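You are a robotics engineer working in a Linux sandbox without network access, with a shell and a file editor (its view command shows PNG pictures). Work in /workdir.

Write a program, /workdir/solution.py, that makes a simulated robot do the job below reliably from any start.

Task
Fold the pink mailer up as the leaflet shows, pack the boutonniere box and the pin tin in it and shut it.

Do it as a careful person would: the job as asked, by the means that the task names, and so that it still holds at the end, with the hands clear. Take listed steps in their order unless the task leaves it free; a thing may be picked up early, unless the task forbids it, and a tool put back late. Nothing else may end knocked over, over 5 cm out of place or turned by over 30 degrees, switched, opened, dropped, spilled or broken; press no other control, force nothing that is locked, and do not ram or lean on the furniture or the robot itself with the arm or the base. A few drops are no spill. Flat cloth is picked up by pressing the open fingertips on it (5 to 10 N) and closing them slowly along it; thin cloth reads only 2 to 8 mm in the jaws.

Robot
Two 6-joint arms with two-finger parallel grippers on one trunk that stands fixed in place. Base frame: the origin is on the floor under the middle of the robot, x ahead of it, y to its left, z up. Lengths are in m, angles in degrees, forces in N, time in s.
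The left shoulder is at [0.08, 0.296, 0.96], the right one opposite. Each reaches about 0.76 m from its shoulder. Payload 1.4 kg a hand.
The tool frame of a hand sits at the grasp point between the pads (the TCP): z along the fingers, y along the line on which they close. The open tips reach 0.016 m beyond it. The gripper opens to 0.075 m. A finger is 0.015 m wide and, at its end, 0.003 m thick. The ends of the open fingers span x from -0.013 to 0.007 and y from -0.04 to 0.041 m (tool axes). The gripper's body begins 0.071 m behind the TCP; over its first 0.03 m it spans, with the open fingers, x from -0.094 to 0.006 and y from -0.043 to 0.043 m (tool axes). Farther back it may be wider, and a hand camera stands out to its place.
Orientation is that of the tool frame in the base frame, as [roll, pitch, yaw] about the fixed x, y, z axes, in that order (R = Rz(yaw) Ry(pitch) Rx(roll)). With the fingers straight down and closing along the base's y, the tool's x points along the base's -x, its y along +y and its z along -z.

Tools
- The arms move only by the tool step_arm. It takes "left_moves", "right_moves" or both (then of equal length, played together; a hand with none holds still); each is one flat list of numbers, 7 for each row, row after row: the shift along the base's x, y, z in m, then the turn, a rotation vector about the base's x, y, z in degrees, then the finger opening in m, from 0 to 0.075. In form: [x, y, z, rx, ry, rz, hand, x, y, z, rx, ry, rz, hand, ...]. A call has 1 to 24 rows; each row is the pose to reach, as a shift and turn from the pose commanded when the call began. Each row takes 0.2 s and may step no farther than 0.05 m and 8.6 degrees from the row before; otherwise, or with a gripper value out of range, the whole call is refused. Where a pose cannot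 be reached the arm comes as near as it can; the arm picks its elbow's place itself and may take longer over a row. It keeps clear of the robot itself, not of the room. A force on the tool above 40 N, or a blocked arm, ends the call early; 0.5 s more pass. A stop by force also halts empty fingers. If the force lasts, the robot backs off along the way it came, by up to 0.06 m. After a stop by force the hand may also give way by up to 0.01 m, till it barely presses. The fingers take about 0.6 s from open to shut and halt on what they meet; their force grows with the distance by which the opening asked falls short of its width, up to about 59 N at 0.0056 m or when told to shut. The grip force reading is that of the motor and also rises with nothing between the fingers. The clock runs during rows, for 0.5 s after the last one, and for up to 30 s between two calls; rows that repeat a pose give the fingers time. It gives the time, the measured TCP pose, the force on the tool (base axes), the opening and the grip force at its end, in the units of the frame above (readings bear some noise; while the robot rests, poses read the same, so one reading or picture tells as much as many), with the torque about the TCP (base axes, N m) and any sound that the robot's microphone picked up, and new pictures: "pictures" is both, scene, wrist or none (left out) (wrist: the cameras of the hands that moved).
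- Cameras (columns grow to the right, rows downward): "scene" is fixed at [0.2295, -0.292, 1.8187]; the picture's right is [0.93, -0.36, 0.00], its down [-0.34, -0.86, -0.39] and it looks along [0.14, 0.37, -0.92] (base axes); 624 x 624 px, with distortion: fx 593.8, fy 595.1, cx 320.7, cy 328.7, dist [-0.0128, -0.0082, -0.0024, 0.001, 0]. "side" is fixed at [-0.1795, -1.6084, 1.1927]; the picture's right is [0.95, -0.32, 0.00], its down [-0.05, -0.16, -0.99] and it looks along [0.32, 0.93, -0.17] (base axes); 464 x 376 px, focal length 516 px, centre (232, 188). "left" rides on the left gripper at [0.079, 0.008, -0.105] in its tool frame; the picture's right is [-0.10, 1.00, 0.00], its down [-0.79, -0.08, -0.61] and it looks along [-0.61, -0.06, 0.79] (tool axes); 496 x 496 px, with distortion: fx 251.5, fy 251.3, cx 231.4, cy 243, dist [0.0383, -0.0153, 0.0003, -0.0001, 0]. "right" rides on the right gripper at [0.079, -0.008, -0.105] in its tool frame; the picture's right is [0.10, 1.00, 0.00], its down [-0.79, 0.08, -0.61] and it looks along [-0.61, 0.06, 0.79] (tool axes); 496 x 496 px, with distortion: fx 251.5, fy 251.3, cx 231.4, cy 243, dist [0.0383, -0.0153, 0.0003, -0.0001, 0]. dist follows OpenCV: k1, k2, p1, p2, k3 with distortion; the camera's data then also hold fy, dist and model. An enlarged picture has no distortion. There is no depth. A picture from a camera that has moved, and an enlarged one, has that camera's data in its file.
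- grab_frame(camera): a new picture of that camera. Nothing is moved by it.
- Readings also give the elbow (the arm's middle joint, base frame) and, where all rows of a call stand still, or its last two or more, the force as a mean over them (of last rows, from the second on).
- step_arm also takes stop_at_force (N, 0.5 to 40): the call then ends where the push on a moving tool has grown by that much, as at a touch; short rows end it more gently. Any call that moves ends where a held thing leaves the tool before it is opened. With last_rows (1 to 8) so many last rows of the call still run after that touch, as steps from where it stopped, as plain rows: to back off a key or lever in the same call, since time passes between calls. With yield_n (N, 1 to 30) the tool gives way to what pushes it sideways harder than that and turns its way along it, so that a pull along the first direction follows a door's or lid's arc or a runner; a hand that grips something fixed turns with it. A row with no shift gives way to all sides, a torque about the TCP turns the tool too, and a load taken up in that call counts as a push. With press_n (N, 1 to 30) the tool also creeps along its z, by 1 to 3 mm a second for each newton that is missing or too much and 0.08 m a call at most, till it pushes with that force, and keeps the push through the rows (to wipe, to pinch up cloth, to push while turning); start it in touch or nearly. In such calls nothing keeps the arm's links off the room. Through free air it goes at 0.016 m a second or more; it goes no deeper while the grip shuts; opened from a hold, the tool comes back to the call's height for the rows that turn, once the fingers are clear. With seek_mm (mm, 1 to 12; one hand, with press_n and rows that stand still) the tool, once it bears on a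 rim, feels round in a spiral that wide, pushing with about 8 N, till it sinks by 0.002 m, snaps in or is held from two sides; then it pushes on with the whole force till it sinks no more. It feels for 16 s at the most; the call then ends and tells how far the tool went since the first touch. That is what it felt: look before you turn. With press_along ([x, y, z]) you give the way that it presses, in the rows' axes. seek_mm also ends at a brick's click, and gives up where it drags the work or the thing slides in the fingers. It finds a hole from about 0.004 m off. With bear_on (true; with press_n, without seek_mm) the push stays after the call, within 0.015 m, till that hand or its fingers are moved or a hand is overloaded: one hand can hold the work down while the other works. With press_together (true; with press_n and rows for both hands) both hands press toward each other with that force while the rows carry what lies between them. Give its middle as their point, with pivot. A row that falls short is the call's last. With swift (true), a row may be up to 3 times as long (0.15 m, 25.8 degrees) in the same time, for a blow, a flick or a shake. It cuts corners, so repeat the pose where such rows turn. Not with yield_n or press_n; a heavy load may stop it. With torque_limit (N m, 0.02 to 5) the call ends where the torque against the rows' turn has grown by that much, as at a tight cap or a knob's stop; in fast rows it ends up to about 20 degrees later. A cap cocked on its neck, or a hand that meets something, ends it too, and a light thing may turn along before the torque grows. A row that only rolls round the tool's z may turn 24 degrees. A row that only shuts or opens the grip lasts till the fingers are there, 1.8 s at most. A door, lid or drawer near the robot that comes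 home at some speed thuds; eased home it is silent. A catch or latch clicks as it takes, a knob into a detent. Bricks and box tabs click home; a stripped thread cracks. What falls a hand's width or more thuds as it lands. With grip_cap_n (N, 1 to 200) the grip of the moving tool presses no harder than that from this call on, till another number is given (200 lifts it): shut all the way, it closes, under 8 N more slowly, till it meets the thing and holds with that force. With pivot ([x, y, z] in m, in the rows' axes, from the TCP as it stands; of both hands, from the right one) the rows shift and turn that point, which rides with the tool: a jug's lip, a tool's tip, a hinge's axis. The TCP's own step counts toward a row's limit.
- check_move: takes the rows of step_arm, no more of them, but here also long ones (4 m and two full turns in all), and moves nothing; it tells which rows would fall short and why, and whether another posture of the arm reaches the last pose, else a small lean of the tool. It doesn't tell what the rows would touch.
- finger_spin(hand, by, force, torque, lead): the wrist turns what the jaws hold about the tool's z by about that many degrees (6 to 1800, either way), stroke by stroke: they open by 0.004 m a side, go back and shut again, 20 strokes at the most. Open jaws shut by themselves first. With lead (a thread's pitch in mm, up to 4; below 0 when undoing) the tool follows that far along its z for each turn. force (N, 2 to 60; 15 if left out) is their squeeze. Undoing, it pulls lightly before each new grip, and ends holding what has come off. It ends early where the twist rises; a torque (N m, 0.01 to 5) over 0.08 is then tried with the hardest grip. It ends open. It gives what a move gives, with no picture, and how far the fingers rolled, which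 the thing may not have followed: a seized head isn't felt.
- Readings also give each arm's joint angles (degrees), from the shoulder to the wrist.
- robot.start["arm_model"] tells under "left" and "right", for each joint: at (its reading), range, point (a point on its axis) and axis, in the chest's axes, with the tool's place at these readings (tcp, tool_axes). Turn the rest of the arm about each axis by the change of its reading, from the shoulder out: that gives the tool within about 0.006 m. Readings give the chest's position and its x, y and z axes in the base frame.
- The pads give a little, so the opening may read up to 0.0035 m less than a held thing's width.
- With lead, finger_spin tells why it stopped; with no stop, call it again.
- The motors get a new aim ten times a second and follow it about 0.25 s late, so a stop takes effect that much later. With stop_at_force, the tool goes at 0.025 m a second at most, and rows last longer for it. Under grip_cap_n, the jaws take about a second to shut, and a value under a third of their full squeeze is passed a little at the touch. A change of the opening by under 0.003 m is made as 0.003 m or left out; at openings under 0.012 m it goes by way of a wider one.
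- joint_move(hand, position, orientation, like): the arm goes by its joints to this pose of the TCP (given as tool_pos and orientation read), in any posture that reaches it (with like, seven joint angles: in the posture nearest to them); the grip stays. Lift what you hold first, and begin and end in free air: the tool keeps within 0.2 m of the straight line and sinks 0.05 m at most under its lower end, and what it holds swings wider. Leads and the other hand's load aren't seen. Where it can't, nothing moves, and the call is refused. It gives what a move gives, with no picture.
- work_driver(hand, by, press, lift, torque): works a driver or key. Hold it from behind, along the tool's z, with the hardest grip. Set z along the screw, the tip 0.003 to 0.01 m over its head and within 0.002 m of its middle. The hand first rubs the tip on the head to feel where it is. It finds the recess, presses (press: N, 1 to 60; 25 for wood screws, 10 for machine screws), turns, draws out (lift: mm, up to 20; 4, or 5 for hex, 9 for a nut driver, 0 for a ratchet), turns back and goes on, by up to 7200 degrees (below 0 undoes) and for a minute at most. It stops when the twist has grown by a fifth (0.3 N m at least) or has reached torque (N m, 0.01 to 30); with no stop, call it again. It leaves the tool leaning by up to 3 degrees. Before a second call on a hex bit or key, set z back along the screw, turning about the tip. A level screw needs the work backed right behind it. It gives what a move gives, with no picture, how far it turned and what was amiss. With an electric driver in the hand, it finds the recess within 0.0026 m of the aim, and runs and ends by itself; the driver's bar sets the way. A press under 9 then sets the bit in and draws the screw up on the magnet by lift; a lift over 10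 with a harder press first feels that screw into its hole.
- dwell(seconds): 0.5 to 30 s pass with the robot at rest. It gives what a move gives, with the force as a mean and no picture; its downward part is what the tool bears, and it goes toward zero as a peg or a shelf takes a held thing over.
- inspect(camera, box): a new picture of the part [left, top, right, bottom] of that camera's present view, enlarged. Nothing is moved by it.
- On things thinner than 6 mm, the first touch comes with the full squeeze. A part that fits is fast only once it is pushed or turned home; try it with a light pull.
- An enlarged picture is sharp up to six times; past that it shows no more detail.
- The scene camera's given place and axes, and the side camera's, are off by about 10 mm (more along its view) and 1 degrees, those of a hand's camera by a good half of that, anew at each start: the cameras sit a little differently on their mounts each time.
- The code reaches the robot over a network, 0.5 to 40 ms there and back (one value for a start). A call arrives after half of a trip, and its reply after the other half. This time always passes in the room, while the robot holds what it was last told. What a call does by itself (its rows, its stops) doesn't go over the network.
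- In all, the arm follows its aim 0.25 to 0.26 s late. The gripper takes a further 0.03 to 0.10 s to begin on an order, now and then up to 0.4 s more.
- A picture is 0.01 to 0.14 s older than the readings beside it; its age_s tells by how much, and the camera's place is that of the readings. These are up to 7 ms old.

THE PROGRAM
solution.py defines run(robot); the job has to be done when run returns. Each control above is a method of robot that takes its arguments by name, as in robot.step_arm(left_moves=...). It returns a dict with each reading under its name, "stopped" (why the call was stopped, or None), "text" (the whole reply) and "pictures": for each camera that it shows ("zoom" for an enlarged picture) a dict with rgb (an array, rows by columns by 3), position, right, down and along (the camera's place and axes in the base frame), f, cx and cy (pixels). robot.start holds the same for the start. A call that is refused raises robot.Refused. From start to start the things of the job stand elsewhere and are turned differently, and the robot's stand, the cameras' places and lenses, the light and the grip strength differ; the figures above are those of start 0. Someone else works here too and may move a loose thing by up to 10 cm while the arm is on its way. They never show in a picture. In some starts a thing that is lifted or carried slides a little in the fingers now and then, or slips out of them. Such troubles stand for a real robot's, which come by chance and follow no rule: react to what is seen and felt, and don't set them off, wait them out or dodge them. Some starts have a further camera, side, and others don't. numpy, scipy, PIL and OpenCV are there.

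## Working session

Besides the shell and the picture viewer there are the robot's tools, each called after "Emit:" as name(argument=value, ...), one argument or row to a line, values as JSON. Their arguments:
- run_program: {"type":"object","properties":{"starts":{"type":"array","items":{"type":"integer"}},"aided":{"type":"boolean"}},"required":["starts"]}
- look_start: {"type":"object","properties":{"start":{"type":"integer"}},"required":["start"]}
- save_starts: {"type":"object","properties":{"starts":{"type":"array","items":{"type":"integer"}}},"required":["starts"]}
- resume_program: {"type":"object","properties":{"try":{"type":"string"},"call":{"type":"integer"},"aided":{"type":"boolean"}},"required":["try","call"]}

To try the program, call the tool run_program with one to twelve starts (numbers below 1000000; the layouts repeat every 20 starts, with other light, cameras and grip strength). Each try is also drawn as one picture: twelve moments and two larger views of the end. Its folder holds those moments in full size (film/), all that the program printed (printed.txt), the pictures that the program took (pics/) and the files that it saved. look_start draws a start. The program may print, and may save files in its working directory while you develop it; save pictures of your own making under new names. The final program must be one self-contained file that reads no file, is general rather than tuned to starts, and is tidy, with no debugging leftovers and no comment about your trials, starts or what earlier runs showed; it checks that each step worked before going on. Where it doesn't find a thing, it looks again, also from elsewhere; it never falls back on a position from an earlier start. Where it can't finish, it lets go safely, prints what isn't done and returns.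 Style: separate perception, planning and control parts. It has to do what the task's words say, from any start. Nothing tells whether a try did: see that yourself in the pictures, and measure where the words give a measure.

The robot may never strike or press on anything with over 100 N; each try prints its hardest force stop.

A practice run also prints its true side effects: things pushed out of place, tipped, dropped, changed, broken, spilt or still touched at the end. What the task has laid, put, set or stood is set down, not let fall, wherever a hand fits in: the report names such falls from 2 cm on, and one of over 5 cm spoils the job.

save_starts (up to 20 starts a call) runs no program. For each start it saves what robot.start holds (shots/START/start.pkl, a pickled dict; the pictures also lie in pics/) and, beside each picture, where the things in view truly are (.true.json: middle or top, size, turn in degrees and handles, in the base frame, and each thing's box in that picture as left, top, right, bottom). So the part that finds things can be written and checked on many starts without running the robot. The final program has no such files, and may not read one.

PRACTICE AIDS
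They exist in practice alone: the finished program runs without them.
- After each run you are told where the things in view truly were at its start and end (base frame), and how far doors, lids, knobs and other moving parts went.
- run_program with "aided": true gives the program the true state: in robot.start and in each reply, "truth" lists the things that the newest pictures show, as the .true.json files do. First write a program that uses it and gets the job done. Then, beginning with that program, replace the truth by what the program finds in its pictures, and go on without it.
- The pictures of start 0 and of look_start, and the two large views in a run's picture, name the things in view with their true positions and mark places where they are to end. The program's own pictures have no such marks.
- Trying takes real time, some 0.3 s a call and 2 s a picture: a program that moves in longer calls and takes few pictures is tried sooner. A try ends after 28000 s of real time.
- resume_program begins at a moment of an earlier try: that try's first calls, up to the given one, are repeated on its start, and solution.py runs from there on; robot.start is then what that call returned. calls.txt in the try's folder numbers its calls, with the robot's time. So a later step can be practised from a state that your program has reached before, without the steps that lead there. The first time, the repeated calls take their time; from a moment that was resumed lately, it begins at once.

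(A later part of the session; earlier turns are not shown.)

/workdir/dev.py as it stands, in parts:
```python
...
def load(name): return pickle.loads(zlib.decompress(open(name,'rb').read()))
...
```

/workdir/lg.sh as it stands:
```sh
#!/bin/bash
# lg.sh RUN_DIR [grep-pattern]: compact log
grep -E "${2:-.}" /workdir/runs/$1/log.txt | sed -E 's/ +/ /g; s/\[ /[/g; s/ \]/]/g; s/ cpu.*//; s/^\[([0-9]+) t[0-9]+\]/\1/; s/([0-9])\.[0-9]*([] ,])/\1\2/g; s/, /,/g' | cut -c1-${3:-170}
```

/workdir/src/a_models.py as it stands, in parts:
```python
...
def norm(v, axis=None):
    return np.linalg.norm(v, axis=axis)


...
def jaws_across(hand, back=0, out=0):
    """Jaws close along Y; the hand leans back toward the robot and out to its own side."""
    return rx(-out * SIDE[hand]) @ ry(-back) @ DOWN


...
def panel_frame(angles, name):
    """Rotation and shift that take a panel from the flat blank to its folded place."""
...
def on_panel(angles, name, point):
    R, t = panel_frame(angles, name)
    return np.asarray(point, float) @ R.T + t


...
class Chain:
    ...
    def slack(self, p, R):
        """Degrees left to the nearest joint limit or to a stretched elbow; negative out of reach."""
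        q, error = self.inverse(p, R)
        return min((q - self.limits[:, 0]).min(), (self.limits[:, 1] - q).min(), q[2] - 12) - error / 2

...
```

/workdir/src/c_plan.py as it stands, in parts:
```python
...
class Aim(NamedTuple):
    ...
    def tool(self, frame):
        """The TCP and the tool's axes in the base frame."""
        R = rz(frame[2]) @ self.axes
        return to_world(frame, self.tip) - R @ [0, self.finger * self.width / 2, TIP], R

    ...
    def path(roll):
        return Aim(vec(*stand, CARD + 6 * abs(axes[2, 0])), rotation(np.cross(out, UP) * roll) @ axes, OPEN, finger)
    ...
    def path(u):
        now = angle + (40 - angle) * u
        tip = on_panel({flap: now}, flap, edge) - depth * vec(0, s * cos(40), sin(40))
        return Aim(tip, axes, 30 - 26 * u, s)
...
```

```bash
cd /workdir && sed -n 330,640p src/b_percept.py
```

```text
        part = slice(self.ARM[view.hand] + 24, self.ARM[view.hand] + 30)
        self.x[part] *= keep
        self.P[part, :] *= keep
        self.P[:, part] *= keep
        self.P[part, part] += np.diag((self.LOCAL * (4 if loaded else 1)) ** 2) * (1 - keep ** 2)
        self.seen_at[view.hand] = view.arm[0]

    # ---- measurements

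    def _model(self, view, x, panels=None):
        """The expected edges in a view and their Jacobian."""
        G, frames = self.place(view, x), self.frames(x)
        points, uv, normals, band, panel = self.outline.edges(frames, view, panels)
        pull = view.pull(points, normals)
        J = -np.hstack([pull, np.cross(points - view.position, pull)]) @ G
        J[:, :2] += pull[:, :2]
        J[:, 2] += np.radians(np.cross(points - [x[0], x[1], 0], pull)[:, 2])
        for i, (hinge, (R, t)) in enumerate(zip(HINGES, frames[1:])):
            lever = np.cross(points - R @ PIVOT[hinge] - t, pull) @ (R @ AXIS[hinge])
            J[:, 3 + i] += np.radians(lever) * self.outline.moved_by[panel, i]
        return uv, normals, band, J, norm(pull, 1)

    def see(self, view, loaded=False, panels=None):
        """Fit the card's edges in a view. Returns the share of the expected edges that was
        found; a fit that finds too few is dropped."""
        if view.hand:
            self._renew_local(view, loaded, 0.0 if loaded else 0.9 * self._nearness(view.hand, view.arm[0]))
        information, x, P = np.linalg.inv(self.P), self.x.copy(), self.P
        share, widest = 0.0, None
        for step in range(8):
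            uv, normals, band, J, scale = self._model(view, x, panels)
            if len(uv) < 12:
                share = 0.0
                break
            doubt = np.sqrt(np.einsum("ni,ij,nj->n", J, self.P, J)).clip(0, 20)
            reach = np.maximum(2.6 * doubt * 0.6 ** step, 2.5 + 0.6 * scale)
            widest = reach.max() / (2.5 + 0.6 * scale.max())
            offsets, found = find_steps(view, uv, normals, band, reach)
            noise, dx = np.hypot(0.35, 0.3 * scale), np.zeros(len(x))
            for tighten in (1, 0.6, 0.35, 0.2):
                tolerance = np.maximum(reach * tighten * 0.6, 1.3 * noise)
                weight = found / (1 + ((offsets - J @ dx) / tolerance) ** 2) ** 2
                weight /= 8 * np.maximum(noise, tolerance / 3) ** 2
                P = np.linalg.inv(information + J.T @ (J * weight[:, None]))
                dx = P @ (J.T @ (weight * offsets) - information @ (x - self.x))
            x += dx
            good = found & (np.abs(offsets - J @ dx) < 2.5 * noise)
            free = sample(view.robot, uv + normals * (band[:, None] + 4)) < 0.5
            share = good.sum() / max((free | good).sum(), 20)
            if widest <= 1 and np.abs(J @ dx).max() < 1.5:
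                break
        if share > 0.4:
            self.x, self.P = x, (P + P.T) / 2
        self.place(view)
        if loaded:
            self._renew_local(view, False, 0.0)
        return share

    def _support(self, views, x, names):
        """How strongly the views show the named panels where the state x puts them."""
        frames, panels, support = self.frames(x), [NAMES.index(k) for k in names], 0.0
        faces = np.vstack([self.faces[i] @ frames[i][0].T + frames[i][1] for i in panels])
        for view in views:
            points, uv, normals, band, _ = self.outline.edges(frames, view, panels)
            if len(uv):
                reach = 1.5 + 2.2 * norm(view.pull(points, normals), 1)
                offsets, found = find_steps(view, uv, normals, band, reach)
                free = sample(view.robot, uv + normals * (band[:, None] + 4)) < 0.5
                support += (found * (1 - 0.6 * (offsets / reach) ** 2)).sum() - 0.3 * (free & ~found).sum()
            uv = view.project(faces)
            uv = uv[view.holds(uv)]
            if len(uv):
                support -= 1.5 * (sample(view.pink, uv) + sample(view.robot, uv) < 0.35).sum()
        return support

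    def update(self, views, doubtful):
        """Take in views of the mailer. Each doubtful hinge is first tried at all the angles
        that it may have, so that the fit starts near the right one. Returns the views' shares."""
        if doubtful:
            trial = self.clone()
            firm = [i for i, k in enumerate(NAMES) if not set(lineage(k)) & set(doubtful)]
            for view in views:
                trial.see(view, panels=firm)
            for view in views:
                trial.place(view)
            for hinge in sorted(doubtful, key=HINGES.index):
                index, (low, high) = 3 + HINGES.index(hinge), doubtful[hinge]
                names = [k for k in NAMES if [h for h in lineage(k) if h in doubtful][-1:] == [hinge]]
                angles, scores = np.arange(low, high + 1, 2.0), []
                for trial.x[index] in angles:
                    surprise = abs(trial.x[index] - self.x[index]) / self.spread(hinge)
                    scores.append(trial._support(views, trial.x, names) - 1.5 * min(surprise, 4))
                trial.x[index] = angles[np.argmax(scores)]
                self.expect(hinge, trial.x[index], 3)
        return [self.see(view) for view in views]

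    def see_fingertips(self, views):
        """Tie a hand's camera to its fingers, from views with the jaws open."""
        hand, errors = views[0].hand, []
        for view in views:
            self.place(view)
            tool, axes = self.true_tool(hand, *view.arm)
            tips = tool + np.array([(6, s * (view.width / 2 + 1.2), TIP) for s in (-1, 1)]) @ axes.T
            expected = view.project(tips)
            found = [find_fingertip(view, uv) for uv in expected]
            errors.append([np.full(2, np.nan) if f is None else f - e for f, e in zip(found, expected)])
        errors = np.array(errors).reshape(len(views), 4)
        if np.isnan(errors).all(0).any():
            return False
        tips = tips.repeat(2, 0)
        pull = view.pull(tips, np.tile(np.eye(2), (2, 1)))
        J = np.zeros((4, len(self.x)))
        J[:, self.ARM[hand]:self.ARM[hand] + 6] = -np.hstack(
            [pull @ axes, np.radians(np.cross(tips - view.position, pull)) @ axes])
        gain = self.P @ J.T @ np.linalg.inv(J @ self.P @ J.T + 0.35 ** 2 * np.eye(4))
        self.x, self.P = self.x + gain @ np.nanmedian(errors, 0), self.P - gain @ J @ self.P
        return True

    def search(self, view, turns):
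        """Find the mailer anywhere on the table by its silhouette, at the headings given.
        Returns its pose and how much of the silhouette is pink."""
        self.place(view)
        cell, half = 4.0, 85
        xs, ys = np.arange(-200, 1100, cell), np.arange(-650, 800, cell)
        evidence = view.from_above(view.pink - view.wood, xs, ys)
        best = (-np.inf, None)
        for heading in turns:
            x = self.x.copy()
            x[2] = heading
            shape = np.zeros((2 * half + 1, 2 * half + 1), np.float32)
            for (R, t), panel in zip(self.frames(x), PANELS.values()):
                corners = view.cast(np.array([(*c, CARD) for c in panel[3]]) @ R.T + t)
                cells = ((corners - x[:2]) / cell + half)[:, ::-1]
                cv2.fillConvexPoly(shape, np.round(cells * 16).astype(np.int32), 1.0, shift=4)
            _, score, _, (j, i) = cv2.minMaxLoc(cv2.matchTemplate(evidence, shape, cv2.TM_CCORR))
            if score / shape.sum() > best[0]:
                best = (score / shape.sum(), vec(xs[i + half], ys[j + half], heading))
        return best[1], best[0]


def find_thing(view, thing, middle, span, floor=0.0):
    """Look for the box or the tin within span of a place, on the table or on the mailer's floor.
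    Returns its x, y and yaw, or None."""
    cell, half = 2.0, 17 if thing.round else 33
    xs, ys = (np.arange(c - r - half * cell, c + r + half * cell, cell) for c, r in zip(middle, span))
    white, warm, light, ground = (
        view.from_above(image, xs, ys, TABLE + floor + thing.height)
        for image in (view.white, view.warm, view.light, view.pink if floor else view.wood))
    grid, best = np.moveaxis(np.mgrid[-half:half + 1, -half:half + 1], 0, -1) * cell, (0.0, None)

    def mean(image, mask):
        return cv2.matchTemplate(image, (mask / mask.sum()).astype(np.float32), cv2.TM_CCORR)

    def likeness(image, pattern):
        return cv2.matchTemplate(image, pattern.astype(np.float32), cv2.TM_CCOEFF_NORMED).clip(0, 1)

    for yaw in [0] if thing.round else range(-90, 90, 6):
        if thing.round:
            out = norm(grid, 2) - thing.width / 2
            match = likeness(warm, out > 0) * likeness(light, np.interp(out, [-5, -2, 2], [0, 1.3, 0.8]))
            match = np.sqrt(match) * (1 - mean(warm.clip(0, 1), out < -4))
        else:
            out = (np.abs(grid @ rz(yaw)[:2, :2]) - [thing.length / 2, thing.width / 2]).max(2)
            match = mean(white, out < -2) - mean(white, (out > 3) & (out < 12))
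        match *= 0.3 + 0.7 * mean(ground, (out > 6) & (out < 16))
        _, score, _, (j, i) = cv2.minMaxLoc(match)
        if score > best[0]:
            best = (score, vec(xs[i + half], ys[j + half], yaw))
    need = 0.4 if view.hand or floor else 0.48 if thing.round else 0.6
    return fit_thing(view, thing, best[1], floor) if best[0] > need else None


def fit_thing(view, thing, pose, floor):
    """Refine a thing's place on the steps in brightness at its edges."""
    if thing.round:
        (outer, out), inner = thing.rim(), thing.rim(-3.5)[0]
        points, ways = np.vstack([outer, inner]) + thing.height * UP, np.vstack([out, -out])
    else:
        rim, out = thing.rim()
        seen = ((to_local(pose, view.position) - rim) * out).sum(1) > 60
        points, ways = np.vstack([rim + thing.height * UP, rim[seen]]), np.vstack([out, out[seen]])
    for step in (3.0, 1.5, 0.5):
        tries = [pose + step * vec(i, j, k) for i in range(-3, 4) for j in range(-3, 4)
                 for k in ([0] if thing.round else (-1, 0, 1))]
        sides = [view.project(np.vstack([to_world(p, points + ways * d + floor * UP) for p in tries]))
                 for d in (-1 - step / 2, 1 + step / 2)]
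        bright, dim = (sample(view.blue, uv) for uv in sides)
        pose = tries[(bright - dim).clip(-0.2, 0.8).reshape(len(tries), -1).sum(1).argmax()]
    return pose


class Room:
    """A map of the table from the scene camera. Wherever a ray ends on bare wood, it is free."""

    CELL, LOW, HIGH = 4.0, vec(0, -560), vec(960, 720)
    TALLEST, LEAFLET_SLOPE = 165.0, 0.52

    def __init__(self, view, covers):
        """covers: convex sets of points for what lies on the table and is known already."""
        self.view = view
        self.xs, self.ys = (np.arange(low, high, self.CELL) for low, high in zip(self.LOW, self.HIGH))
        bare = (view.from_above(view.wood, self.xs, self.ys) > 0.3).astype(np.uint8)
        for points in covers:
            self.paint(bare, view.cast(points), 10)
        bare = cv2.morphologyEx(bare, cv2.MORPH_CLOSE, np.ones((3, 3), np.uint8))
        bare = cv2.morphologyEx(bare, cv2.MORPH_OPEN, np.ones((3, 3), np.uint8))
        _, labels, stats, _ = cv2.connectedComponentsWithStats(bare)
        self.bare = labels == 1 + stats[1:, cv2.CC_STAT_AREA].argmax()
        self.right = np.median(self.ys[self.bare[self.bare.sum(1) > 100].argmax(1)])
        self.front = np.median(self.xs[self.bare[:, self.bare.sum(0) > 60].argmax(0)])
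        beyond = (self.xs[:, None] < self.front + 20) | (self.ys[None] < self.right + 20)
        self.distance = self.distances(self.bare | beyond)

    def distances(self, free):
        """Signed distance of each cell from what is not free."""
        inside, outside_ = (cv2.distanceTransform(m.astype(np.uint8), cv2.DIST_L2, 5) for m in (free, ~free))
        return (inside - outside_) * self.CELL

    def paint(self, grid, points, grow=0.0):
        cells = np.round((points[:, :2] - self.LOW) / self.CELL).astype(np.int32)[:, ::-1]
        hull = cv2.convexHull(np.ascontiguousarray(cells))
        cv2.fillConvexPoly(grid, hull, 1)
        cv2.polylines(grid, [hull], True, 1, max(1, int(2 * grow / self.CELL)))

    def read(self, grid, points):
        cells = np.round((points[..., :2] - self.LOW) / self.CELL).astype(int).clip(0, np.array(grid.shape) - 1)
        return grid[cells[..., 0], cells[..., 1]]

    def clearance(self, points):
        """How far points stay from the rack, the flowers, the leaflet and all that is unseen."""
        seen = self.read(self.distance, self.view.cast(points))
        lean = np.where(points[:, 0] > 540, self.LEAFLET_SLOPE, 0) * (points[:, 2] - TABLE)
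        below = self.read(self.distance, points - np.outer(lean, [1, 0, 0]))
        above = np.where(points[:, 1] > 330, points[:, 2] - TABLE - self.TALLEST, -np.inf)
        return np.maximum(np.maximum(seen, below), above)


class Mishap(Exception):
    """Something went otherwise than planned; the robot can back off, look and try again."""


class Lost(Mishap):
    """The pictures do not fit the belief."""


class Eyes:
    """Takes pictures and hands them to the belief."""

    def __init__(self, robot, belief):
        self.robot, self.belief, self.fixed = robot, belief, set()
        self.lenses = {name: View(name, robot.start["pictures"][name], robot.start) for name in ("scene", *SIDE)}

    def whole(self, camera, reply):
        """A new picture; reply holds the latest readings."""
        view = View(camera, self.robot.grab_frame(camera=camera)["pictures"][camera], reply)
        self.belief.place(view)
        return view

    def close(self, camera, points, reply):
        """A picture that is enlarged round some points, as far as that gains anything."""
        lens = self.lenses[camera].carried(reply)
        self.belief.place(lens)
        uv, size = lens.project(points).clip(0, lens.size), lens.size.min()
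        half = max(np.ptp(uv, axis=0).max() * 0.55 + 14, size / 10)
        if half > 0.4 * size:
            return self.whole(camera, reply)
        u, v = ((uv.min(0) + uv.max(0)) / 2).clip(half, lens.size - half)
        box = [int(u - half), int(v - half), int(u + half), int(v + half)]
        view = View(camera, self.robot.inspect(camera=camera, box=box)["pictures"]["zoom"], reply)
        self.belief.place(view)
        return view

    def look(self, reply, cameras, shift, doubts):
        """Bring the belief up to date. shift: how far the mailer may have slid; doubts: for
        hinges that were worked, the angle expected and the lowest and highest possible.
        If the pictures do not fit, the mailer is sought afresh. Returns the views."""
        belief, angles = self.belief, self.belief.angles
        loose = [k for k in HINGES if k not in self.fixed and any(abs(angles[j]) > 4 for j in lineage(k))]
        belief.loosen(shift, shift / 2, **dict.fromkeys(loose, 0.5 + min(shift, 2) / 2))
        for hinge, (angle, low, high) in doubts.items():
            belief.expect(hinge, angle, (high - low) / 8)
        ranges, prior = {k: doubt[1:] for k, doubt in doubts.items()}, belief.clone()
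        views = [self.close(camera, card_points(belief.pose, belief.angles), reply) for camera in cameras]
        shares = belief.update(views, ranges)
        if shares[0] < (0.3 if views[0].hand else 0.5):
            scene, hands = self.whole("scene", reply), [view for view in views if view.hand]
            fresh = prior.clone()
            for turns in (np.arange(-45, 46, 5), np.arange(-6, 7, 2)):
                fresh.expect_pose(fresh.search(scene, fresh.pose[2] + turns)[0], 10, 4)
            share, before = fresh.update([scene, *hands], ranges)[0], belief.clone().see(scene)
            if share > before + 0.15:
                belief.adopt(fresh)
            elif max(*shares, before) < 0.3:
                belief.adopt(prior)
                raise Lost("the mailer is not where it should be")
        for view in views:
            belief.place(view)
        return views
```

Emit:
run_program(
  starts=[3,17],
  aided=true,
)

```text
start 3: the program ran to its end; ended at 259 s after 187 calls; force stops 0; side effects: none; picture: runs/063_start3/film.png
truly, at the start (base frame, m): pink mailer middle [0.357, -0.023, 0.731], turned -95.0 degrees; boutonniere box middle [0.467, -0.245, 0.742], turned 132.0 degrees; pink mailer inside top [0.361, -0.023, 0.733], turned -95.0 degrees; pin tin middle [0.489, 0.353, 0.739], turned 49.0 degrees; pink mailer left wall top middle [0.371, 0.134, 0.731], turned to 0.0 degrees (shut 90.0, open 0.0); pink mailer left inner wall middle [0.374, 0.169, 0.731], turned to 0.0 degrees (shut 90.0, open 0.0); pink mailer left outer wall middle [0.368, 0.098, 0.731], turned to -0.0 degrees (shut 90.0, open 0.0); pink mailer left front ear middle [0.279, 0.095, 0.731], turned to -0.0 degrees (shut 90.0, open 0.0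); pink mailer left back ear middle [0.454, 0.079, 0.731], turned to 0.0 degrees (shut 90.0, open 0.0); short cream rose middle [0.336, 0.383, 0.808], turned -90.0 degrees; short cream rose middle [0.246, 0.383, 0.808], turned -90.0 degrees; pink mailer front wall middle [0.269, -0.015, 0.731], turned to 0.0 degrees (shut 90.0, open 0.0); pink mailer left lid wing middle [0.542, 0.062, 0.731], turned to 0.0 degrees (shut 90.0, open 0.0); pink mailer back wall middle [0.446, -0.031, 0.731], turned to -0.0 degrees (shut 90.0, open 0.0); short red rose middle [0.336, 0.459, 0.808], turned -90.0 degrees; pink mailer lid middle [0.533, -0.038, 0.731], turned to -0.0 degrees (shut 90.0, open 0.0)
truly, at the end (base frame, m): pink mailer middle [0.358, -0.026, 0.731], turned -98.0 degrees; boutonniere box middle [0.551, -0.253, 0.742], turned 179.0 degrees; pink mailer inside top [0.362, -0.026, 0.733], turned -98.0 degrees; pin tin middle [0.489, 0.353, 0.739], turned 49.0 degrees; short cream rose middle [0.336, 0.383, 0.808], turned -90.0 degrees; pink mailer left inner wall middle [0.384, 0.165, 0.732], turned to -0.0 degrees (shut 90.0, open 0.0); pink mailer right inner wall middle [0.333, -0.216, 0.732], turned to -0.0 degrees (shut 90.0, open 0.0); pink mailer left wall top middle [0.379, 0.13, 0.732], turned to -0.0 degrees (shut 90.0, open 0.0); pink mailer right wall top middle [0.337, -0.181, 0.732], turned to -0.0 degrees (shut 90.0, open 0.0); short cream rose middle [0.246, 0.383, 0.808], turned -90.0 degrees; pink mailer right outer wall middle [0.342, -0.146, 0.732], turned to 0.1 degrees (shut 90.0, open 0.0); pink mailer right back ear middle [0.43, -0.146, 0.732], turned to 0.0 degrees (shut 90.0, open 0.0); pink mailer left outer wall middle [0.374, 0.094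, 0.732], turned to 0.0 degrees (shut 90.0, open 0.0); pink mailer left front ear middle [0.286, 0.095, 0.732], turned to 0.2 degrees (shut 90.0, open 0.0); short red rose middle [0.336, 0.459, 0.808], turned -90.0 degrees; pink mailer left back ear middle [0.46, 0.072, 0.732], turned to 0.3 degrees (shut 90.0, open 0.0)
truly, parts that move: pink mailer left wall top turns from 90 (shut) to 0 (open) degrees: 0 at the start, 0 to 0 on the way, -0 at the end; pink mailer left inner wall turns from 90 (shut) to 0 (open) degrees: 0 at the start, 0 to 0 on the way, -0 at the end; pink mailer left outer wall turns from 90 (shut) to 0 (open) degrees: -0 at the start, -0 to 0.2 on the way, 0 at the end; pink mailer left front ear turns from 90 (shut) to 0 (open) degrees: -0 at the start, -0 to 0.2 on the way, 0.2 at the end; pink mailer left back ear turns from 90 (shut) to 0 (open) degrees: 0 at the start, 0 to 0.3 on the way, 0.3 at the end; pink mailer front wall turns from 90 (shut) to 0 (open) degrees: 0 at the start, 0 to 0.3 on the way, 0.2 at the end; pink mailer left lid wing turns from 90 (shut) to 0 (open) degrees: 0 at the start, 0 to 80.1 on the way, 42 at the end; pink mailer back wall turns from 90 (shut) to 0 (open) degrees: -0 at the start, -0.1 to 11.8 on the way, 0 at the end
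UNFINISHED lift the lid the lid does not stay up

start 17: the program ran to its end; ended at 375 s after 261 calls; force stops 0; side effects: none; picture: runs/063_start17/film.png
truly, at the start (base frame, m): pink mailer middle [0.244, 0.007, 0.731], turned -79.0 degrees; boutonniere box middle [0.454, -0.172, 0.742], turned -43.0 degrees; pink mailer inside top [0.247, 0.008, 0.733], turned -79.0 degrees; pin tin middle [0.478, 0.308, 0.739], turned 52.0 degrees; short red rose middle [0.286, 0.509, 0.808], turned -90.0 degrees; short cream rose middle [0.286, 0.433, 0.808], turned -90.0 degrees; short red rose middle [0.196, 0.509, 0.808], turned -90.0 degrees; short cream rose middle [0.196, 0.433, 0.808], turned -90.0 degrees; rose rack middle [0.24, 0.472, 0.755], turned -90.0 degrees; tube cap middle [0.24, 0.633, 0.736], turned -90.0 degrees; tube cap middle [0.24, 0.693, 0.736], turned -90.0 degrees; hat box middle [0.42, 0.723, 0.779], turned -90.0 degrees; pink mailer right inner wall middle [0.28, -0.181, 0.731], turned to 0.0 degrees (shut 90.0, open 0.0); pink mailer left inner wall middle [0.207, 0.196, 0.731], turned to 0.0 degrees (shut 90.0, open 0.0); pink mailer right wall top middle [0.273, -0.147, 0.731], turned to 0.0 degrees (shut 90.0, open 0.0); pink mailer left wall top middle [0.214, 0.162, 0.731], turned to 0.0 degrees (shut 90.0, open 0.0)
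truly, at the end (base frame, m): pink mailer middle [0.299, -0.024, 0.732], turned -99.0 degrees; boutonniere box middle [0.553, -0.255, 0.742], turned -1.0 degrees; pink mailer inside top [0.303, -0.024, 0.733], turned -99.0 degrees; pin tin middle [0.558, 0.268, 0.739], turned 14.0 degrees; pink mailer left inner wall middle [0.329, 0.166, 0.732], turned to -0.1 degrees (shut 90.0, open 0.0); pink mailer right back ear middle [0.368, -0.146, 0.733], turned to 0.7 degrees (shut 90.0, open 0.0); pink mailer left wall top middle [0.323, 0.131, 0.732], turned to -0.1 degrees (shut 90.0, open 0.0); pink mailer right inner wall middle [0.269, -0.213, 0.732], turned to 0.1 degrees (shut 90.0, open 0.0); pink mailer right lid wing middle [0.457, -0.151, 0.736], turned to 0.7 degrees (shut 90.0, open 0.0); pink mailer right wall top middle [0.274, -0.178, 0.732], turned to 0.1 degrees (shut 90.0, open 0.0); pink mailer left outer wall middle [0.318, 0.096, 0.732], turned to 0.1 degrees (shut 90.0, open 0.0); pink mailer left back ear middle [0.403, 0.071, 0.733], turned to 0.4 degrees (shut 90.0, open 0.0); pink mailer right outer wall middle [0.28, -0.143, 0.732], turned to 0.1 degrees (shut 90.0, open 0.0); short cream rose middle [0.286, 0.433, 0.808], turned -90.0 degrees; pink mailer left lid wing middle [0.488, 0.043, 0.751], turned to 40.1 degrees (shut 90.0, open 0.0); pink mailer left front ear middle [0.229, 0.099, 0.732], turned to 0.2 degrees (shut 90.0, open 0.0)
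truly, parts that move: pink mailer right inner wall turns from 90 (shut) to 0 (open) degrees: 0 at the start, 0 to 0.1 on the way, 0.1 at the end; pink mailer left inner wall turns from 90 (shut) to 0 (open) degrees: 0 at the start, -0.1 to 0 on the way, -0.1 at the end; pink mailer right wall top turns from 90 (shut) to 0 (open) degrees: 0 at the start, 0 to 0.1 on the way, 0.1 at the end; pink mailer left wall top turns from 90 (shut) to 0 (open) degrees: 0 at the start, -0.1 to 0 on the way, -0.1 at the end; pink mailer left lid wing turns from 90 (shut) to 0 (open) degrees: 0 at the start, 0 to 81.8 on the way, 40.1 at the end; pink mailer left back ear turns from 90 (shut) to 0 (open) degrees: 0 at the start, 0 to 0.4 on the way, 0.4 at the end; pink mailer right back ear turns from 90 (shut) to 0 (open) degrees: 0 at the start, 0 to 0.9 on the way, 0.7 at the end; pink mailer right outer wall turns from 90 (shut) to 0 (open) degrees: -0 at the start, -0 to 0.5 on the way, 0.1 at the end
UNFINISHED lift the lid the lid does not stay up
```

```bash
cd /workdir && ./lg.sh 063_start3 . 200 | sed -n '/===== 2/,$p'; echo; ./lg.sh 063_start17 . 200 | sed -n '/===== 2/,$p'
```

```text
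34 ===== 2 lift the lid
37 look prise>act>approach l [99] [355 -18 -4] d[-1 4 0]
48 touch act>prise>act l [187 63 6] tip [187 64 5] F [-2,-0,8]
57 look lift_lid>act>prise sl [99,100] [353 -20 -5] d[-1 4 0] lW=17
61 look act>holding>approach r [82] [352 -20 -5] d[-2 4 0] lW=16
70 touch lift_lid>act>holding r [-18 -18 5] tip [-16 -16 5] F [-2,-0,6]
74 look lift_lid>act>approach l [95] [354 -20 -5] d[-1 4 0] lW=16
89 follow lift_lid>act l aim [31 64 97] tip [32 63 99] lead [-0 0 -4] F [3,-0,-1]
100 look lift_lid slr [100,99,99] [355 -22 -6] d[-2 3 0] lW=39(16?!)
103 look act>holding>approach r [85] [355 -21 -6] d[-1 3 0] lW=39(16?!)
114 touch lift_lid>act>holding r [-18 -18 5] tip [-18 -20 4] F [-2,-1,5]
118 look lift_lid>act>approach l [97] [356 -22 -7] d[-0 3 0] lW=38
134 follow lift_lid>act l aim [31 64 97] tip [31 64 100] lead [-1 -0 1] F [1,0,-0]
145 look lift_lid slr [99,91,99] [355 -22 -7] d[-2 3 0] lW=41(39?)
148 look act>holding>approach r [83] [355 -22 -7] d[-2 3 0] lW=41(39?)
156 touch lift_lid>act>holding r [-18 -18 5] tip [-17 -18 4] F [-2,-0,6]
160 look lift_lid>act>approach l [36] [355 -22 -7] d[-2 3 0] lW=41
176 follow lift_lid>act l aim [31 64 97] tip [32 64 98] lead [6 -1 9] F [2,1,-1]
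187 look lift_lid slr [99,93,99] [355 -22 -7] d[-2 3 0] lW=42
187 UNFINISHED the lid does not stay up

133 ===== 2 lift the lid
136 look act>holding>approach r [86] [287 -12 -1] d[-5 3 0] lW=22
145 touch lift_lid>act>holding r [-18 -18 5] tip [-17 -18 4] F [-4,-4,14]
149 look lift_lid>act>approach l [96] [287 -12 -1] d[-5 3 0] lW=22
162 follow lift_lid>act l aim [31 64 97] tip [31 62 97] lead [1 0 0] F [1,0,-2]
173 look lift_lid slr [99,98,99] [291 -16 -4] d[-5 3 1] lW=39
176 look act>holding>approach r [82] [290 -16 -4] d[-5 3 1] lW=38
187 touch lift_lid>act>holding r [-18 -18 5] tip [-16 -17 3] F [-3,-1,10]
191 look lift_lid>act>approach l [95] [290 -16 -4] d[-5 3 0] lW=38
205 follow lift_lid>act l aim [31 64 97] tip [30 63 98] lead [2 1 -1] F [2,-0,-1]
216 look lift_lid slr [99,98,97] [292 -18 -6] d[-5 3 1] B=4(1?) lW=40
219 look act>holding>approach r [86] [292 -18 -6] d[-5 3 0] B=3 lW=40
230 touch lift_lid>act>holding r [-18 -18 5] tip [-16 -19 4] F [-5,-0,10]
234 look lift_lid>act>approach l [96] [292 -19 -6] d[-4 3 0] B=3 lW=40
250 follow lift_lid>act l aim [31 64 97] tip [32 65 98] lead [1 1 -3] F [2,-0,-1]
261 look lift_lid slr [99,97,98] [293 -20 -7] d[-5 3 1] B=3 lW=40
261 UNFINISHED the lid does not stay up
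```

```bash
cd /workdir && ls runs/063_start3 runs/063_start3/film; sed -n 74,101p runs/063_start3/calls.txt | cut -c1-260; grep -n "def liftB\|def B1\|def phase1" -A22 ops.py h2.py | head -80
```

```text
runs/063_start3:
calls.txt
ck0.z
ck1.z
ck2.z
film
film.png
log.txt
looks
pics
printed.txt
solution.py

runs/063_start3/film:
00_0s.png
01_16s.png
02_38s.png
03_58s.png
04_77s.png
05_95s.png
06_108s.png
07_135s.png
08_161s.png
09_188s.png
10_225s.png
11_259s.png
74 102.3 s grab_frame
75 103.5 s step_arm
76 104.2 s step_arm
77 104.9 s step_arm
78 108.0 s step_arm
79 109.1 s step_arm
80 110.2 s step_arm
81 111.3 s step_arm
82 112.2 s step_arm
83 113.2 s step_arm
84 114.3 s step_arm
85 115.2 s step_arm
86 116.1 s step_arm
87 117.3 s step_arm
88 118.2 s step_arm
89 119.3 s step_arm
90 124.8 s dwell
91 128.8 s step_arm
92 130.7 s step_arm
93 134.6 s step_arm
94 136.7 s step_arm
95 137.7 s step_arm
96 138.6 s step_arm
97 141.3 s step_arm
98 141.3 s inspect
99 141.4 s inspect
100 141.4 s inspect
101 145.1 s step_arm
```

View /workdir/runs/063_start3/film.png

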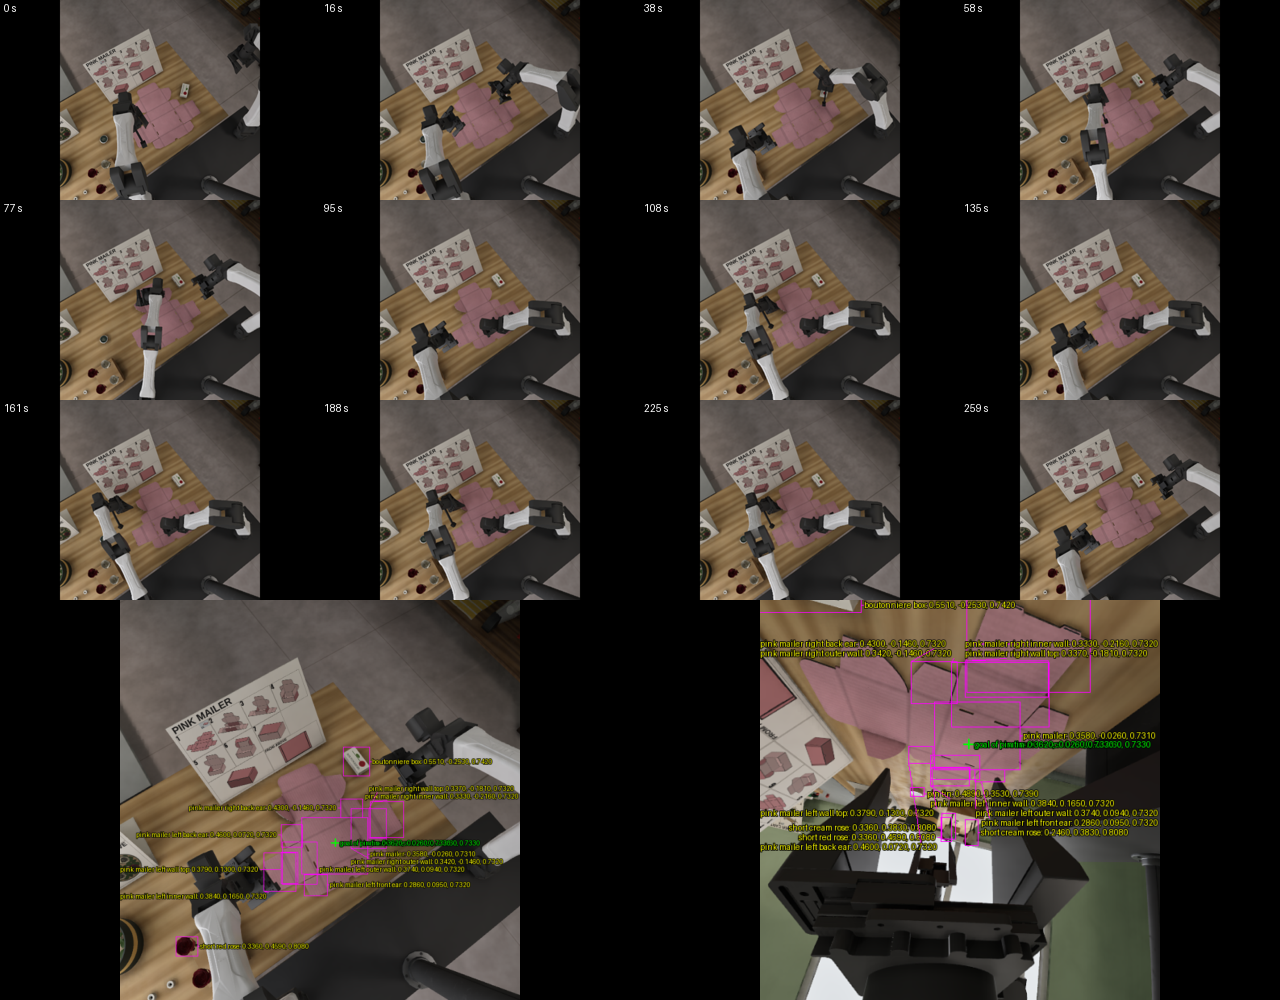

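```bash
cd /workdir
cat > t.py <<'E'
import sys; sys.path.insert(0,'src')
from dev import *
job=load('runs/063_start17/ck2.z')[0]; pl=job.planner
print(pl.chains['left'].limits.T, pl.home)
def held(hand,a,w,back,lid=0,x=187,depth=20):
    s=SIDE[hand]; wing=hand[0]+'W'; now={'B':a,'L':lid,wing:w}
    R=panel_frame(now,wing)[0]@panel_frame({wing:40},wing)[0].T
    return Aim(on_panel(now,wing,[x,(132.8-depth)*s,1.5]),R@jaws_across(hand,back,50),3)
for hand in SIDE:
  for pose in (vec(290,-10,0),vec(370,45,0)):
    for back in (-8,8):
      print(hand,pose,back)
      for w in (0,20,40,60):
        row=[]
        for a in (20,40,60,75,90,105):
            aim=held(hand,a,w,back); p=aim.hand(pose)
            trunk = norm(np.c_[p[:, 0] - 150, np.abs(p[:, 2] - 850) - 22].clip(0), 1).min()
            row.append(f"{pl.chains[hand].slack(*aim.tool(pose)):4.0f}/{p[:,2].min()-730:3.0f}/{trunk:3.0f}")
        print('  w',w,*row)
E
python3 t.py
```

```text
[[-148.  -88.    2.  -88.    2. -118.]
 [ 173.  118.  175.   88.  178.  118.]] [425. -10.   0.]
left [290. -10.   0.] -8
  w 0  -58/ -3/238    4/ 14/223    5/ 29/207    6/ 38/191    7/ 45/154    9/ 38/112
  w 20   20/ 48/211   21/ 59/177   24/ 58/145   24/ 53/127    5/ 45/ 86  -80/ 23/ 26
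  w 40   41/ 64/192   45/ 97/140   28/ 85/ 95   11/ 67/ 71  -41/ 45/ 35 -204/ 10/  0
  w 60   61/ 72/185   51/104/119   26/106/ 61    9/ 78/ 31  -43/ 45/ 20 -191/  0/  0
left [290. -10.   0.] 8
  w 0  -29/-15/209  -68/-10/203 -114/ -4/199 -154/  2/184 -196/  7/154 -163/  2/112
  w 20   22/ 32/176   23/ 30/155   -7/ 24/142  -69/ 17/102 -140/  7/ 66 -214/-13/ 29
  w 40   44/ 63/159   35/ 64/120    7/ 47/ 95  -80/ 30/ 38 -184/  7/  0 -106/-26/  0
  w 60   58/ 71/148   34/ 92/ 99   13/ 65/ 63  -62/ 40/ 22 -192/  7/  0  -90/-34/  0
left [370.  45.   0.] -8
  w 0  -54/ -3/316  -84/ 14/301  -60/ 29/285    0/ 38/271   -7/ 45/234  -23/ 38/189
  w 20  -10/ 48/291   19/ 59/257   18/ 58/225   17/ 53/206   16/ 45/158  -18/ 23/104
  w 40   39/ 64/272   40/ 97/220   41/ 85/175   28/ 67/150    1/ 45/ 85 -116/ 10/ 25
  w 60   43/ 72/263   64/104/197   39/106/141   19/ 78/111  -33/ 45/ 42 -179/  0/  0
left [370.  45.   0.] 8
  w 0  -32/-15/285  -74/-10/279 -127/ -4/274 -184/  2/264  -92/  7/234 -120/  2/189
  w 20   17/ 32/256   16/ 30/233   15/ 24/219  -34/ 17/182 -113/  7/145 -202/-13/109
  w 40   39/ 63/239   40/ 64/200   23/ 47/167  -27/ 30/106 -134/  7/ 62 -246/-26/ 27
  w 60   63/ 71/228   50/ 92/179   25/ 65/132  -33/ 40/ 63 -156/  7/  6 -359/-34/  0
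right [290. -10.   0.] -8
  w 0  -79/ -3/238  -16/ 14/223    6/ 29/207    6/ 38/191    6/ 45/154    6/ 38/112
  w 20   19/ 48/211   20/ 59/177   21/ 58/145   22/ 53/127    9/ 45/ 86  -75/ 23/ 26
  w 40   40/ 64/192   43/ 97/140   27/ 85/ 95   10/ 67/ 71  -40/ 45/ 35 -232/ 10/  0
  w 60   60/ 72/185   50/104/119   24/106/ 61    6/ 78/ 31  -48/ 45/ 20 -241/  0/  0
right [290. -10.   0.] 8
  w 0  -40/-15/209  -90/-10/203 -148/ -4/199 -227/  2/184 -150/  7/154 -155/  2/112
  w 20   20/ 32/176   20/ 30/155   -4/ 24/142  -70/ 17/102 -145/  7/ 66 -324/-13/ 29
  w 40   42/ 63/159   34/ 64/120    8/ 47/ 95  -79/ 30/ 38 -191/  7/  0 -151/-26/  0
  w 60   57/ 71/148   32/ 92/ 99   10/ 65/ 63  -64/ 40/ 22 -239/  7/  0  -90/-34/  0
right [370.  45.   0.] -8
  w 0  -16/ -3/316    3/ 14/301    5/ 29/285    8/ 38/271   10/ 45/234   13/ 38/189
  w 20   20/ 48/291   23/ 59/257   27/ 58/225   29/ 53/206   17/ 45/158  -32/ 23/104
  w 40   42/ 64/272   46/ 97/220   49/ 85/175   31/ 67/150    1/ 45/ 85 -114/ 10/ 25
  w 60   44/ 72/263   71/104/197   46/106/141   28/ 78/111   -4/ 45/ 42 -133/  0/  0
right [370.  45.   0.] 8
  w 0    9/-15/285  -14/-10/279  -48/ -4/274  -77/  2/264 -108/  7/234 -140/  2/189
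  w 20   25/ 32/256   26/ 30/233   11/ 24/219  -24/ 17/182  -85/  7/145 -164/-13/109
  w 40   46/ 63/239   50/ 64/200   20/ 47/167  -22/ 30/106 -129/  7/ 62 -216/-26/ 27
  w 60   69/ 71/228   56/ 92/179   30/ 65/132  -10/ 40/ 63 -136/  7/  6 -248/-34/  0
```

```bash
cd /workdir && sed -i 's/for back in (-8,8)/for back in (-18,-30)/; s/for w in (0,20,40,60)/for w in (20,30,40,55)/; s/for a in (20,40,60,75,90,105)/for a in (0,20,40,60,75,90,105)/; s/^for hand in SIDE:/for hand in ["left"]:/' t.py && python3 t.py
```

```text
[[-148.  -88.    2.  -88.    2. -118.]
 [ 173.  118.  175.   88.  178.  118.]] [425. -10.   0.]
left [290. -10.   0.] -18
  w 20  -27/-10/264   23/ 52/232   25/ 78/196   28/ 81/156   31/ 77/128   14/ 69/107   -4/ 46/ 56
  w 30    0/  6/264   31/ 59/223   35/ 94/177   39/ 96/128   24/ 85/ 97    7/ 69/ 75  -41/ 39/ 34
  w 40  -10/ 20/264   41/ 64/215   45/ 98/160   38/110/104   19/ 92/ 70    2/ 69/ 48  -78/ 32/ 18
  w 55    6/ 27/264   43/ 71/208   62/104/146   36/124/ 77   17/102/ 37    1/ 69/ 21  -92/ 25/  2
left [290. -10.   0.] -30
  w 20  -66/-18/295  -45/ 54/260   29/ 90/218   35/110/173   39/109/136   23/100/102    4/ 75/ 70
  w 30  -54/ -6/295   -0/ 60/251   39/ 95/200   44/118/146   36/117/104   16/100/ 69   -7/ 68/ 44
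  w 40  -19/  6/295   11/ 65/243   47/ 99/186   53/121/125   32/124/ 76   12/100/ 40  -20/ 61/ 19
  w 55  -20/ 21/295   16/ 71/237   50/105/172   50/125/104   29/130/ 46   11/100/  5  -15/ 54/  0
left [370.  45.   0.] -18
  w 20  -59/-10/344  -21/ 52/312   22/ 78/276   24/ 81/236   24/ 77/208   24/ 69/181   17/ 46/112
  w 30  -25/  6/344  -15/ 59/303   33/ 94/257   33/ 96/208   34/ 85/177   24/ 69/147    4/ 39/ 73
  w 40  -24/ 20/344  -13/ 64/295   42/ 98/240   44/110/184   36/ 92/150   17/ 69/122  -43/ 32/ 42
  w 55  -22/ 27/344   14/ 71/287   58/104/223   51/124/156   29/102/117   10/ 69/ 91  -82/ 25/ 11
left [370.  45.   0.] -30
  w 20  -56/-18/375  -58/ 54/340  -34/ 90/298   34/110/253   34/109/216   35/100/182   21/ 75/139
  w 30  -48/ -6/375  -45/ 60/331   10/ 95/280   40/118/225   42/117/184   33/100/149   12/ 68/110
  w 40  -43/  6/375  -13/ 65/323   24/ 99/265   49/121/202   49/124/156   26/100/120    6/ 61/ 89
  w 55  -39/ 21/375   -8/ 71/316   34/105/250   64/125/177   42/130/123   20/100/ 85    2/ 54/ 62
```

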